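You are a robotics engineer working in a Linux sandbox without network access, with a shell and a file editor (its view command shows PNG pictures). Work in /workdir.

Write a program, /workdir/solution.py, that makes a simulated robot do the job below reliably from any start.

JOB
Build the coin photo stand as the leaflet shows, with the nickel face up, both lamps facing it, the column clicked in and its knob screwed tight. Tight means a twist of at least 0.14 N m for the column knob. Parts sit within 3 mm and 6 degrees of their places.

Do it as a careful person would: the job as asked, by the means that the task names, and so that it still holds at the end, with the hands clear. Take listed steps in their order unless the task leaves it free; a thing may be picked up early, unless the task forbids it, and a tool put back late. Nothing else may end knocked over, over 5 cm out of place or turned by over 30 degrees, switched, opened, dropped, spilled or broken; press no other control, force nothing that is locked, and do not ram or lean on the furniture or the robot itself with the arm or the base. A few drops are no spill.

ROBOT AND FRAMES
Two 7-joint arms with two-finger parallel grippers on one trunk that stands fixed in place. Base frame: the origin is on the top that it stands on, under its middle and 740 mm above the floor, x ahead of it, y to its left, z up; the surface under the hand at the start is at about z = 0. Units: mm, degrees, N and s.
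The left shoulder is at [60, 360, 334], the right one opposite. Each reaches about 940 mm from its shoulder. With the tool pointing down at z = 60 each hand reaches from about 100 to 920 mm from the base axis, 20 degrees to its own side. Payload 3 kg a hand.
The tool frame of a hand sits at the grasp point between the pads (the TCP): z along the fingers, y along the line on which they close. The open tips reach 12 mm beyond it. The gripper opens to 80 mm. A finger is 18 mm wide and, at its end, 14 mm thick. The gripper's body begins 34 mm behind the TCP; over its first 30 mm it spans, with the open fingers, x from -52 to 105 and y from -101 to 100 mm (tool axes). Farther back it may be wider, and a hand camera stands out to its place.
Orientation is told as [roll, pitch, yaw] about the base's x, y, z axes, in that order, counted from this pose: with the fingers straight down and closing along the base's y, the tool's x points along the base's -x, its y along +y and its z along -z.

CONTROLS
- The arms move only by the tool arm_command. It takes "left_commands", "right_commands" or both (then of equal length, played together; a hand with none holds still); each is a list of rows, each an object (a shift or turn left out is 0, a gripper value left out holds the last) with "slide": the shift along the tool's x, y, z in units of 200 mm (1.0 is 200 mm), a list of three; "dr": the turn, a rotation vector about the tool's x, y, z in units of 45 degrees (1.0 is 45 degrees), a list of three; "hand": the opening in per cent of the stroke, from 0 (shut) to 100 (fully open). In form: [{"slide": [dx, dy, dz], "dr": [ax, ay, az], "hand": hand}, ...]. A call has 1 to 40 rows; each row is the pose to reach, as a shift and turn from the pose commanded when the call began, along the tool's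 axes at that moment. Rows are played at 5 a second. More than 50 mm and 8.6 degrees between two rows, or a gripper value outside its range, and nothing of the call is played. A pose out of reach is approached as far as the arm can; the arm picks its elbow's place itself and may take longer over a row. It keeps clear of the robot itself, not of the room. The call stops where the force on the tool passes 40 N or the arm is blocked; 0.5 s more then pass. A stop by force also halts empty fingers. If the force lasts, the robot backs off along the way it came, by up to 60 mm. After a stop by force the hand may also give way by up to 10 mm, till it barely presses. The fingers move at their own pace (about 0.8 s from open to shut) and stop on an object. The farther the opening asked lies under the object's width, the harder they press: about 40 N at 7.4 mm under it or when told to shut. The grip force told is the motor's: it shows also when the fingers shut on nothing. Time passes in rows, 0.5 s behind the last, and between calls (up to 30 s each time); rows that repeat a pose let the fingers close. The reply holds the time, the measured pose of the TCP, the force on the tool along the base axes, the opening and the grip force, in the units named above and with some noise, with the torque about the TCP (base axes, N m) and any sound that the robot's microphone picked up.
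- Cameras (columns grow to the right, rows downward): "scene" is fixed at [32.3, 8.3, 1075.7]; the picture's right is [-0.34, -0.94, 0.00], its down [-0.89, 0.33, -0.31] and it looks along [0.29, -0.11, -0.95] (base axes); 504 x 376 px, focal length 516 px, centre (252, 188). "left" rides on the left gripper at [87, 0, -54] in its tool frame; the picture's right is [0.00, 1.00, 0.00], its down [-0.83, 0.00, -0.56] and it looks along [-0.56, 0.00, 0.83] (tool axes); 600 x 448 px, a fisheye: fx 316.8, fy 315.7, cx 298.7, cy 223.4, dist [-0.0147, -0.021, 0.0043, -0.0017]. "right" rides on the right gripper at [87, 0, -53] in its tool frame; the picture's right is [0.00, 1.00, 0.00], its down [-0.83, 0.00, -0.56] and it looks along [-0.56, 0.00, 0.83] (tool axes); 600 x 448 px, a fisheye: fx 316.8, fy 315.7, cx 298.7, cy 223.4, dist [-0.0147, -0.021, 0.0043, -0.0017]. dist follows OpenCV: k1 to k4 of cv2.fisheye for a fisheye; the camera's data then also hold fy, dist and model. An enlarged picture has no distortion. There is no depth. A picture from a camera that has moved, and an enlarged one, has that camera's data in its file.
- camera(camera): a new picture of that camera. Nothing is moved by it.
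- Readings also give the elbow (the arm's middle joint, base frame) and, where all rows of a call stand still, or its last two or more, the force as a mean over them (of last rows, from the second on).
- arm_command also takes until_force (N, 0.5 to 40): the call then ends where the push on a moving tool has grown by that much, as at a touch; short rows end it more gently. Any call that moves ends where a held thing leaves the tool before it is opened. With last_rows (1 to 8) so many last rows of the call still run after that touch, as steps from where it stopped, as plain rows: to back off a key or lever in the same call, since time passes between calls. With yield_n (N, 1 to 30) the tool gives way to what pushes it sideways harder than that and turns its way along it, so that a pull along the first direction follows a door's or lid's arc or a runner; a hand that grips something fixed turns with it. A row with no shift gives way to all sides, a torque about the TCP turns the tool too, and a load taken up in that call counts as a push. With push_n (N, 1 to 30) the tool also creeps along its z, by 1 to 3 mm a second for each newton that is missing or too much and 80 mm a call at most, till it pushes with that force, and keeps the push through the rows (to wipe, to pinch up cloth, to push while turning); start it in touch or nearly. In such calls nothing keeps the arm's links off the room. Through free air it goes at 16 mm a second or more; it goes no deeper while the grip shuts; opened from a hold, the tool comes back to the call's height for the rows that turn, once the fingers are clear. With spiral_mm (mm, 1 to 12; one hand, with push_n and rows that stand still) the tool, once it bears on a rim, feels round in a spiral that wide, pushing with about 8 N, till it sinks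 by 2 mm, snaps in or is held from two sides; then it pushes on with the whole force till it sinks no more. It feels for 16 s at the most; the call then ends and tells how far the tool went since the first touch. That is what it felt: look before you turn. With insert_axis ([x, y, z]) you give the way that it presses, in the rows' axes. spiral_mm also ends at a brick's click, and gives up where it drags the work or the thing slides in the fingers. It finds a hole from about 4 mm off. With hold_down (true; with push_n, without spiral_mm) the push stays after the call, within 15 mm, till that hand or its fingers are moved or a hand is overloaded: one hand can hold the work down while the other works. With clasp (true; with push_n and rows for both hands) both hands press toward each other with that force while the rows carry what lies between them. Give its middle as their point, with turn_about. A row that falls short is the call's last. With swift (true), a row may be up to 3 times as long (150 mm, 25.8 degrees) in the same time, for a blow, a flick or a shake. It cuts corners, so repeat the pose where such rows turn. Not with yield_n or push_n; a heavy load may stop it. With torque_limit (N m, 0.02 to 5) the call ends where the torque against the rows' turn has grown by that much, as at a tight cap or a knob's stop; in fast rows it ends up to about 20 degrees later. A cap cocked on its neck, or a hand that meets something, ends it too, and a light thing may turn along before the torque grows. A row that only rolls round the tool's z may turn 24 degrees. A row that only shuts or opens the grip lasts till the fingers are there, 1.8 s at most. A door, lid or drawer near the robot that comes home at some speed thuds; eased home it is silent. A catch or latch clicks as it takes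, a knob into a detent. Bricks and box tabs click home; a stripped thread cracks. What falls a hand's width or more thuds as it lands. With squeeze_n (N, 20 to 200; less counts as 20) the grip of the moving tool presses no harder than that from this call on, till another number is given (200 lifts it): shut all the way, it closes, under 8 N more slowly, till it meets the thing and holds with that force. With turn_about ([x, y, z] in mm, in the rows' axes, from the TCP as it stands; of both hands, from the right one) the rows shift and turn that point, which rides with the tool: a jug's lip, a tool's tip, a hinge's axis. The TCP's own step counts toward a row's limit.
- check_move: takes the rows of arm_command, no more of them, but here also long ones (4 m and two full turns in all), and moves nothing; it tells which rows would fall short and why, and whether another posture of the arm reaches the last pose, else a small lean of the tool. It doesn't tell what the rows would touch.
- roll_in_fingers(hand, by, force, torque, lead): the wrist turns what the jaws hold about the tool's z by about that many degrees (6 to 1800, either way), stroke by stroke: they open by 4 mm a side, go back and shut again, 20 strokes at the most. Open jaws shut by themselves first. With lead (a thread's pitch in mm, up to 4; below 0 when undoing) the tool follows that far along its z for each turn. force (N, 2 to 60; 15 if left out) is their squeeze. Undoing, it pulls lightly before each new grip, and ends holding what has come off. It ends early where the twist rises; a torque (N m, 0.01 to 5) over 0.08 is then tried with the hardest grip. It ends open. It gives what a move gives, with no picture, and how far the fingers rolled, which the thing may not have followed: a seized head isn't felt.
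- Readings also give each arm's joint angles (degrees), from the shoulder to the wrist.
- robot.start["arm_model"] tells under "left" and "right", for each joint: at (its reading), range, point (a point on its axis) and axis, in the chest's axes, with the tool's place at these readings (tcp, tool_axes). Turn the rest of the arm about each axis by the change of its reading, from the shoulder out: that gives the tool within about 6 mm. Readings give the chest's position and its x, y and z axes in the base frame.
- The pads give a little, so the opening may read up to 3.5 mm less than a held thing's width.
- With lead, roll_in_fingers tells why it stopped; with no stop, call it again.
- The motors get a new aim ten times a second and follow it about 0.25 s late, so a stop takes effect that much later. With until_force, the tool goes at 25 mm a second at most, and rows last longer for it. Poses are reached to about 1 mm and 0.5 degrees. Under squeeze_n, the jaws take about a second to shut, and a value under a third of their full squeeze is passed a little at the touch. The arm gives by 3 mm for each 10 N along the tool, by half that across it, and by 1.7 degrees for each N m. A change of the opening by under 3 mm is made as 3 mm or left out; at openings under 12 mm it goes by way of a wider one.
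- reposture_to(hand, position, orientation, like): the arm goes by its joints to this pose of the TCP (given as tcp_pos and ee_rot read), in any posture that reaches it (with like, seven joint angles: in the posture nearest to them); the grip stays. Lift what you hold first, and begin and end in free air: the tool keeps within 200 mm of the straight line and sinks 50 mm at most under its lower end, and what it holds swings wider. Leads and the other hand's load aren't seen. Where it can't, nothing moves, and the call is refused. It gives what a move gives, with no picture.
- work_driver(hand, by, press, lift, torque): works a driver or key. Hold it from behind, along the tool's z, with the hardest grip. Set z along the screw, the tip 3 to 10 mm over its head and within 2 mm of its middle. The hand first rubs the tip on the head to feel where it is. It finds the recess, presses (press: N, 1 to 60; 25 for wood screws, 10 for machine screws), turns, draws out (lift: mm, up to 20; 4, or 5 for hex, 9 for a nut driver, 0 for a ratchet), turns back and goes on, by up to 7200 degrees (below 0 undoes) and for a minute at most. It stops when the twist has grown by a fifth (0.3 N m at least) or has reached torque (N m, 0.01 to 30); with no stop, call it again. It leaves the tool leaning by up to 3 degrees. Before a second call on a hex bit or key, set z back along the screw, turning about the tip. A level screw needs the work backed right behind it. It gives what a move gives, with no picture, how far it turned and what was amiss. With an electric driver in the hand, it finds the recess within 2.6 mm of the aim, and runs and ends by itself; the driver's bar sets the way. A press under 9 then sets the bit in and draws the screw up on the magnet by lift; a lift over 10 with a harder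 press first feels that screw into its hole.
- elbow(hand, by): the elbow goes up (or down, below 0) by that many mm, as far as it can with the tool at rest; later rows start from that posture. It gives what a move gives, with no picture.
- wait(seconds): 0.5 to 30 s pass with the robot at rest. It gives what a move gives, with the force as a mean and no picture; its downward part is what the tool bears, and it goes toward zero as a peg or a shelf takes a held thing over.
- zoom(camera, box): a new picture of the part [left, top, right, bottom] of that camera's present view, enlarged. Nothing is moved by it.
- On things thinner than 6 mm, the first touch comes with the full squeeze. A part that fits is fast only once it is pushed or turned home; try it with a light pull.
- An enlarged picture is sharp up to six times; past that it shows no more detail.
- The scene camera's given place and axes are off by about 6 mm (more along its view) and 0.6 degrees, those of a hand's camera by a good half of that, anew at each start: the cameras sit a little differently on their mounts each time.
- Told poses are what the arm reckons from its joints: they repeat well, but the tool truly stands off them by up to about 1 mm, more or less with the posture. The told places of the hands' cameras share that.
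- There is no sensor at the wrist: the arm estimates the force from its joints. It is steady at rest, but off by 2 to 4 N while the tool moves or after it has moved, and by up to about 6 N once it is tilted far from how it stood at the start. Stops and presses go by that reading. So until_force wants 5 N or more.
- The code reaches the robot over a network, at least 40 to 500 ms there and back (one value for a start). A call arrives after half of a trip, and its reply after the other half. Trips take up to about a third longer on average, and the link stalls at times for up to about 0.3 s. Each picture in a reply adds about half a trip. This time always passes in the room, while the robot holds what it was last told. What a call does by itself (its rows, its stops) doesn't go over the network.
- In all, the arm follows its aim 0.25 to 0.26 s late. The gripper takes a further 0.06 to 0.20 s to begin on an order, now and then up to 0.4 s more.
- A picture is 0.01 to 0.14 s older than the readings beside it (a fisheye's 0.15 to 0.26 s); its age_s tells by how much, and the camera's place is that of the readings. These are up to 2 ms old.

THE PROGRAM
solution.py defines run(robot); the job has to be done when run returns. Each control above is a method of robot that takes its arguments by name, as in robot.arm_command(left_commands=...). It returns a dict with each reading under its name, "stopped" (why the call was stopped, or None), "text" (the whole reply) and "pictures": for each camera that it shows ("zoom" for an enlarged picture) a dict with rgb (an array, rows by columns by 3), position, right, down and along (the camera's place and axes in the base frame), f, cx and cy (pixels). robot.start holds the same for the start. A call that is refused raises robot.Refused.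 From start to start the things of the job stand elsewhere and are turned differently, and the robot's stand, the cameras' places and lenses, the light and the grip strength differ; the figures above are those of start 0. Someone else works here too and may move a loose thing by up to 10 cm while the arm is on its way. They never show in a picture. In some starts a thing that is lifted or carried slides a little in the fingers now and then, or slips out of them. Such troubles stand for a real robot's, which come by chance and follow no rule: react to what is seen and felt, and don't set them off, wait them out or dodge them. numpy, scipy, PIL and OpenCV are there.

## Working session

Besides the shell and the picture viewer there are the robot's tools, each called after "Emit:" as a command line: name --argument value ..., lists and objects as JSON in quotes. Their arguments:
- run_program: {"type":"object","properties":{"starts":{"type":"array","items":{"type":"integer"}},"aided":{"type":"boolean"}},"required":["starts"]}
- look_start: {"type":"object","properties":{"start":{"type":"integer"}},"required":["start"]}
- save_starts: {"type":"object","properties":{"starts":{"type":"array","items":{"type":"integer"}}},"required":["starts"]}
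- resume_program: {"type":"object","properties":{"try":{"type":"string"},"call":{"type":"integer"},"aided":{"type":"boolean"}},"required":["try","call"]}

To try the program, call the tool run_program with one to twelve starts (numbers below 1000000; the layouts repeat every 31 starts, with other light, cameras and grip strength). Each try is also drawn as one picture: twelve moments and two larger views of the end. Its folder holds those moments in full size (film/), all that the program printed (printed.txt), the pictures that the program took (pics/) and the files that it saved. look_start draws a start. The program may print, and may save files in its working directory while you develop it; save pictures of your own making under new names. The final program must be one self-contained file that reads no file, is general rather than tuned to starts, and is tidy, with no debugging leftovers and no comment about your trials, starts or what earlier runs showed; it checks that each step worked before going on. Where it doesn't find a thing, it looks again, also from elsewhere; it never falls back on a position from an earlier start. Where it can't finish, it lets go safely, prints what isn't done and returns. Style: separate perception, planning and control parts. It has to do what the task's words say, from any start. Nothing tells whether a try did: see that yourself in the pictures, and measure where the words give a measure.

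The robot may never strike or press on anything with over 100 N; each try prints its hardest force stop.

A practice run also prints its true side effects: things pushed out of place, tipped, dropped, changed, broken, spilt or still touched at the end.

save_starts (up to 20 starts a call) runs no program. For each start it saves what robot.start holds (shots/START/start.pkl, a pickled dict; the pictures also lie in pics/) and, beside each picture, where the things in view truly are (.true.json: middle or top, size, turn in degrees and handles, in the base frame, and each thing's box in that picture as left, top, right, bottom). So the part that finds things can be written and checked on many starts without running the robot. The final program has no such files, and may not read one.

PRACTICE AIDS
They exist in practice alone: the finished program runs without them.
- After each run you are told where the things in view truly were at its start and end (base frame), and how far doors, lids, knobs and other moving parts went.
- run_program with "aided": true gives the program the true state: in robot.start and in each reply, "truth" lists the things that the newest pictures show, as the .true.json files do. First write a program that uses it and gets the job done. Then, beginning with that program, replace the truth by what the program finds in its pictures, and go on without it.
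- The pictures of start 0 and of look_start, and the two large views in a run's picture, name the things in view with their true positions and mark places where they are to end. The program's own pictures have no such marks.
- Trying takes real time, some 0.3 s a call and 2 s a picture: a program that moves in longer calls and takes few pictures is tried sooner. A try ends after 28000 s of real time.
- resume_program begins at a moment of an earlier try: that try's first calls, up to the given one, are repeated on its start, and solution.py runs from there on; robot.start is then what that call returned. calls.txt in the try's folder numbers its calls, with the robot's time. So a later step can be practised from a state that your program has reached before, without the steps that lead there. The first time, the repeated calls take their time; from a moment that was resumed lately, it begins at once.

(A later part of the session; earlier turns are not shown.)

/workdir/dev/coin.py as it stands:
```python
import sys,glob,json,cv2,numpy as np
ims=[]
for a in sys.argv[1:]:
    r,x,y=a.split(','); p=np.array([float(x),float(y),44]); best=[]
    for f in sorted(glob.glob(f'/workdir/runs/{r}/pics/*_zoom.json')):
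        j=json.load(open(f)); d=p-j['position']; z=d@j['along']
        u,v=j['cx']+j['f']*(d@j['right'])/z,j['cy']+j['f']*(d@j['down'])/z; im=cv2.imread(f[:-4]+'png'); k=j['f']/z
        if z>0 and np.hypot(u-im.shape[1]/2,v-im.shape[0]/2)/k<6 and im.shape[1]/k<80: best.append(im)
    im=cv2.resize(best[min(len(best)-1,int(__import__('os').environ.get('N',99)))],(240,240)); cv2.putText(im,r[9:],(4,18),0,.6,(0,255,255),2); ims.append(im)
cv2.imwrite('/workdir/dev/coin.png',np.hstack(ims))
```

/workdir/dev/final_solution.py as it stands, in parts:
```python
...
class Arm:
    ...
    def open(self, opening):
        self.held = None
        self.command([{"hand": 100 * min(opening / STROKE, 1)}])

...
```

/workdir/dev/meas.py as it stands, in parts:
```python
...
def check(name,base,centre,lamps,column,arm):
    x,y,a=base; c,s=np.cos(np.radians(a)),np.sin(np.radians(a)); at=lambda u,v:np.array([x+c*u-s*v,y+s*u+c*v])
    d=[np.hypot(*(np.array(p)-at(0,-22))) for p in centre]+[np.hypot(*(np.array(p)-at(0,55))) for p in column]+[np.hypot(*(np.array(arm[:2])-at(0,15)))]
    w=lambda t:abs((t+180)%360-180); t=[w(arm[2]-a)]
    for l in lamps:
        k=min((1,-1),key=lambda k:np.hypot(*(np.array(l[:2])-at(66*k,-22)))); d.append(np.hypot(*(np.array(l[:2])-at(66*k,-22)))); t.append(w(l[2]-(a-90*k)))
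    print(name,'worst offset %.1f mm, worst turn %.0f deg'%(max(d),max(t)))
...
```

View /workdir/dev/ev.png

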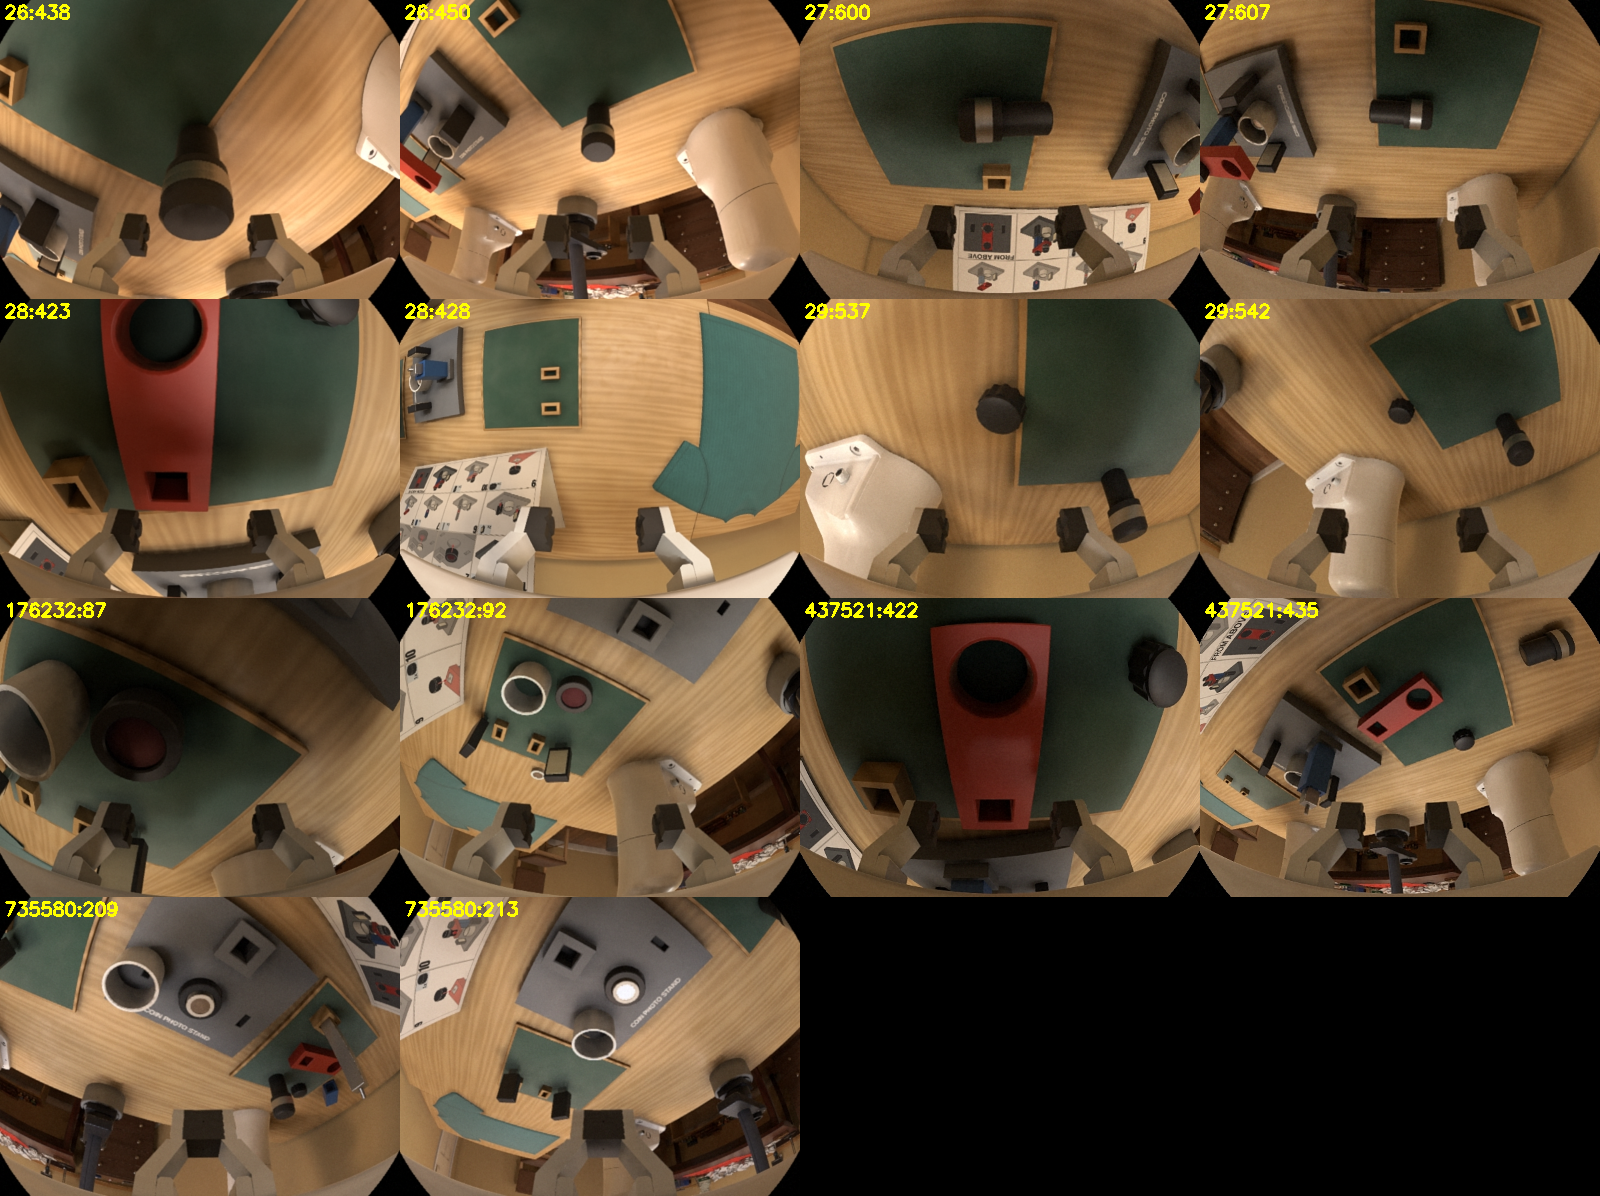

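Emit:
run_program --starts '[25,6225,9325]'

```text
start 25: the program ran to its end; ended at 1291 s after 759 calls; force stops 0; side effects: none; picture: runs/057_start25/film.png
truly, at the start (base frame, mm): photo stand base middle [281.0, 89.0, 20.0], turned 3.0 degrees; coin stage middle [279.0, 311.0, 18.0], turned 75.0 degrees; nickel capsule middle [280.0, 386.0, 13.0], turned -88.0 degrees; diffuser tube middle [394.0, 296.0, 28.0], turned -88.0 degrees; plug-in lamp middle [331.0, 434.0, 44.0], turned -35.0 degrees; plug-in lamp middle [435.0, 454.0, 44.0], turned -170.0 degrees; height spacer middle [318.0, -253.0, 46.0], turned 58.0 degrees; camera arm middle [319.0, -155.0, 18.0], turned -15.0 degrees; macro camera middle [152.0, -137.0, 19.0], turned -91.0 degrees; square column middle [405.0, -105.0, 80.0], turned -90.0 degrees; column knob middle [204.0, -196.0, 15.0], turned -33.0 degrees; photo stand leaflet middle [604.0, 11.0, 133.0], turned -86.0 degrees; stage parts board middle [342.0, 349.0, 11.0], turned -88.0 degrees; camera parts board middle [335.0, -170.0, 14.0], turned -90.0 degrees
truly, at the end (base frame, mm): photo stand base middle [281.0, 89.0, 20.0], turned 3.0 degrees; coin stage middle [281.0, 67.0, 28.0], turned 32.0 degrees; nickel capsule middle [282.0, 67.0, 39.0], turned 126.0 degrees; diffuser tube middle [282.0, 67.0, 44.0], turned -53.0 degrees; plug-in lamp middle [216.0, 64.0, 46.0], turned 93.0 degrees; plug-in lamp middle [348.0, 71.0, 46.0], turned -87.0 degrees; height spacer middle [277.0, 145.0, 78.0], turned 3.0 degrees; camera arm middle [279.0, 104.0, 125.0], turned 2.0 degrees; macro camera middle [281.0, 68.0, 130.0], turned -33.0 degrees; column knob middle [277.0, 144.0, 146.0], turned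 145.0 degrees
Trying again: the camera arm is not where it was.
Trying again: the arm falls short.
Trying again: the macro camera is not where it was.
The stand is built.

start 6225: the program ran to its end; ended at 1228 s after 649 calls; force stops 0; side effects: none; picture: runs/057_start6225/film.png
truly, at the start (base frame, mm): photo stand base middle [281.0, 89.0, 20.0], turned 3.0 degrees; coin stage middle [279.0, 311.0, 18.0], turned 75.0 degrees; nickel capsule middle [280.0, 386.0, 13.0], turned -88.0 degrees; diffuser tube middle [394.0, 296.0, 28.0], turned -88.0 degrees; plug-in lamp middle [331.0, 434.0, 44.0], turned -35.0 degrees; plug-in lamp middle [435.0, 454.0, 44.0], turned -170.0 degrees; height spacer middle [318.0, -253.0, 46.0], turned 58.0 degrees; camera arm middle [319.0, -155.0, 18.0], turned -15.0 degrees; macro camera middle [152.0, -137.0, 19.0], turned -91.0 degrees; square column middle [405.0, -105.0, 80.0], turned -90.0 degrees; column knob middle [204.0, -196.0, 15.0], turned -33.0 degrees; photo stand leaflet middle [604.0, 11.0, 133.0], turned -86.0 degrees; stage parts board middle [342.0, 349.0, 11.0], turned -88.0 degrees; camera parts board middle [335.0, -170.0, 14.0], turned -90.0 degrees
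truly, at the end (base frame, mm): photo stand base middle [281.0, 89.0, 20.0], turned 3.0 degrees; coin stage middle [282.0, 68.0, 28.0], turned -30.0 degrees; nickel capsule middle [282.0, 67.0, 39.0], turned -159.0 degrees; diffuser tube middle [281.0, 67.0, 44.0], turned -54.0 degrees; plug-in lamp middle [216.0, 64.0, 46.0], turned 93.0 degrees; plug-in lamp middle [348.0, 71.0, 46.0], turned -87.0 degrees; height spacer middle [277.0, 144.0, 78.0], turned 3.0 degrees; camera arm middle [279.0, 105.0, 125.0], turned 3.0 degrees; macro camera middle [281.0, 68.0, 130.0], turned 48.0 degrees; column knob middle [277.0, 144.0, 146.0], turned -46.0 degrees
Trying again: the knob is not where it was.
Trying again: the macro camera is not where it was.
The stand is built.

start 9325: the program ran to its end; ended at 1141 s after 642 calls; force stops 1, the hardest at 41 N; side effects: none; picture: runs/057_start9325/film.png
truly, at the start (base frame, mm): photo stand base middle [281.0, 89.0, 20.0], turned 3.0 degrees; coin stage middle [279.0, 311.0, 18.0], turned 75.0 degrees; nickel capsule middle [280.0, 386.0, 13.0], turned -88.0 degrees; diffuser tube middle [394.0, 296.0, 28.0], turned -88.0 degrees; plug-in lamp middle [331.0, 435.0, 44.0], turned -35.0 degrees; plug-in lamp middle [435.0, 454.0, 44.0], turned -170.0 degrees; height spacer middle [318.0, -253.0, 46.0], turned 58.0 degrees; camera arm middle [319.0, -155.0, 18.0], turned -15.0 degrees; macro camera middle [152.0, -137.0, 19.0], turned -91.0 degrees; square column middle [405.0, -105.0, 80.0], turned -90.0 degrees; column knob middle [204.0, -196.0, 15.0], turned -33.0 degrees; photo stand leaflet middle [604.0, 12.0, 133.0], turned -86.0 degrees; stage parts board middle [342.0,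 349.0, 11.0], turned -88.0 degrees; camera parts board middle [335.0, -170.0, 14.0], turned -90.0 degrees
truly, at the end (base frame, mm): photo stand base middle [281.0, 90.0, 20.0], turned 3.0 degrees; coin stage middle [282.0, 67.0, 28.0], turned 78.0 degrees; nickel capsule middle [282.0, 67.0, 39.0], turned -174.0 degrees; diffuser tube middle [282.0, 68.0, 44.0], turned -34.0 degrees; plug-in lamp middle [216.0, 64.0, 46.0], turned 94.0 degrees; plug-in lamp middle [348.0, 72.0, 46.0], turned -87.0 degrees; height spacer middle [277.0, 145.0, 78.0], turned 3.0 degrees; camera arm middle [280.0, 105.0, 125.0], turned 3.0 degrees; macro camera middle [281.0, 68.0, 130.0], turned -69.0 degrees; column knob middle [278.0, 144.0, 146.0], turned 143.0 degrees
Trying again: the diffuser tube is not where it was.
The stand is built.
```

```bash
cd /workdir/dev && cmp ../solution.py final_solution.py && cmp ../solution.py ../runs/057_start9325/solution.py && echo "solution.py = tested clean file"; python3 - <<'E'
from meas import check
check(25,(281,89,3),[(281,67),(282,67),(281,68)],[(216,64,93),(348,71,-87)],[(277,145),(277,144)],(279,104,2))
check(6225,(281,89,3),[(282,68),(281,67),(281,68)],[(216,64,93),(348,71,-87)],[(277,144)],(279,105,3))
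check(9325,(281,90,3),[(282,67),(282,68),(281,68)],[(216,64,94),(348,72,-87)],[(277,145),(278,144)],(280,105,3))
E
grep -iv "^[0-9]* [0-9.]* s [a-z_]*$" ../runs/057_start9325/calls.txt | head -5
N=2 python3 coin.py 057_start25,282,67 057_start6225,282,67 057_start9325,282,67
python3 - <<'E'
import glob,cv2,numpy as np
tiles=[]
for d in sorted(glob.glob('/workdir/runs/057_*')):
    C=[l.split() for l in open(d+'/calls.txt') if l[0].isdigit()]; N=[c[3] for c in C]
    F=[f for f in sorted(glob.glob(d+'/pics/*.png')) if 'zoom' not in f and '/000_' not in f]
    cams=[i for i,n in enumerate(N) if n=='camera']; bare=[i+1>=len(N) or N[i+1]!='zoom' for i in cams]
    for k in range(12,len(cams)-1):
        if bare[k] and bare[k+1] and not bare[k-1]:
            a,b=cams[k-1],cams[k]; print(d.split('start')[1],C[a][0],C[b][0],''.join(n[0] for n in N[a-40:a]),'|',''.join(n[0] for n in N[a:b+1]))
            for i in (k-1,k):
                im=cv2.resize(cv2.imread(F[i]),(320,240)); cv2.putText(im,d.split('start')[1]+':'+C[cams[i]][0],(4,18),0,.6,(0,255,255),2); tiles.append(im)
tiles+=[0*tiles[0]]*(-len(tiles)%4)
coin=np.pad(cv2.imread('coin.png'),((0,0),(0,560),(0,0)))
cv2.imwrite('ev.png',np.vstack([np.hstack(tiles[i:i+4]) for i in range(0,len(tiles),4)]+[coin]))
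E
```

```text
solution.py = tested clean file
25 worst offset 1.6 mm, worst turn 1 deg
6225 worst offset 1.6 mm, worst turn 0 deg
9325 worst offset 1.2 mm, worst turn 1 deg
25 382 395 rwczaaaaarrrwczzawczzaaawaaawczrrwczarrw | czaaaaaraarrwc
25 597 616 zarrrrrwczaaaaarrrrrrwczzaawaaarwczarrrw | czaaaaarrrrwaarrrrwc
6225 440 453 zawczzaawawczzaaawczrrrrrrrwczrrrrwczarw | czaaaaaraarrwc
6225 516 530 aaaarrwczzawczzaawraaraaraaarrrrwczarrrw | czaaaaaraarrrwc
9325 182 188 czarwczaaaaarrwczzawczzaawaaawczrwczarrw | czarrwc
```

View /workdir/dev/ev.png

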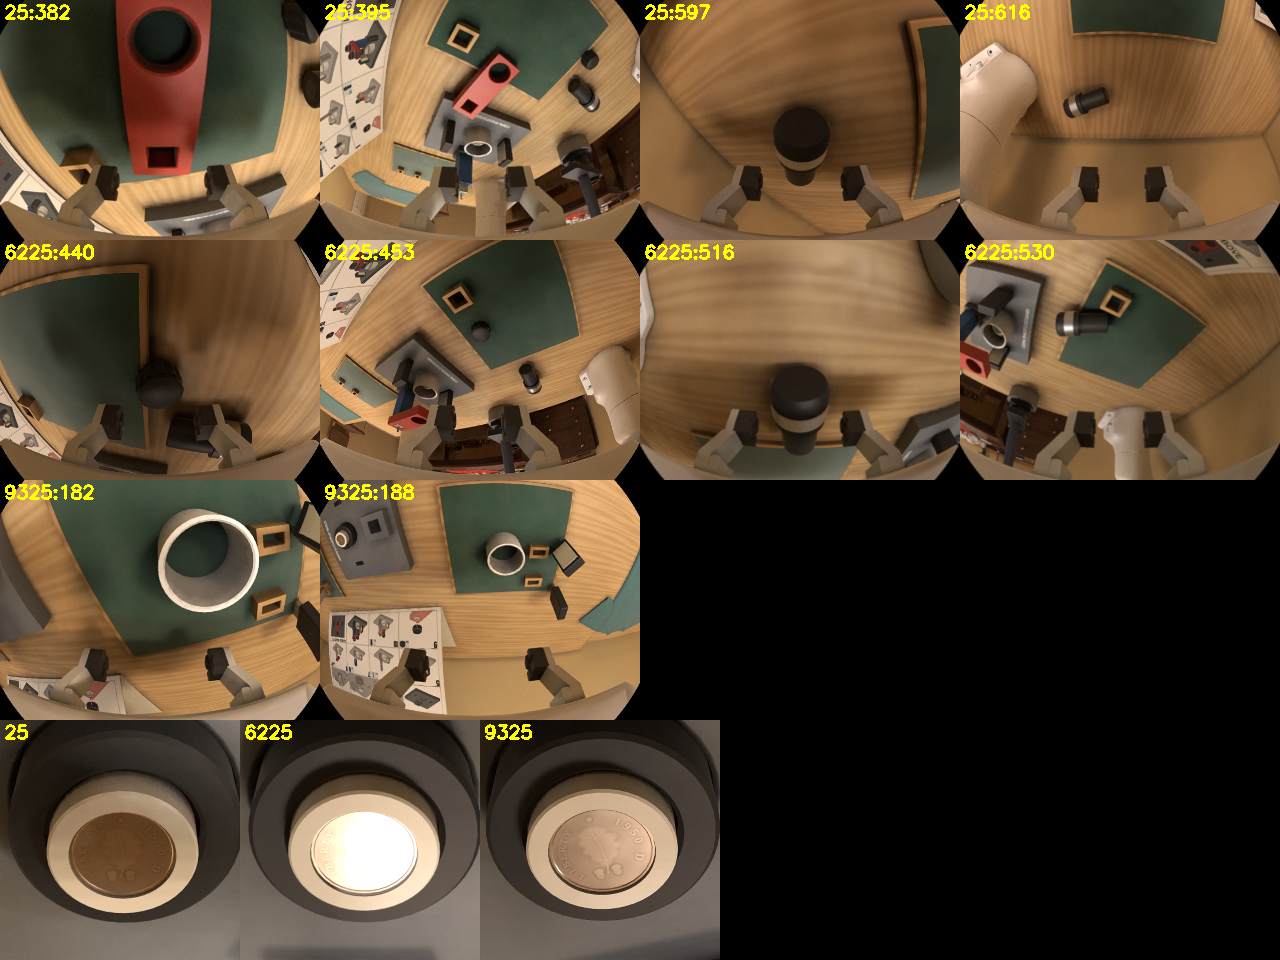

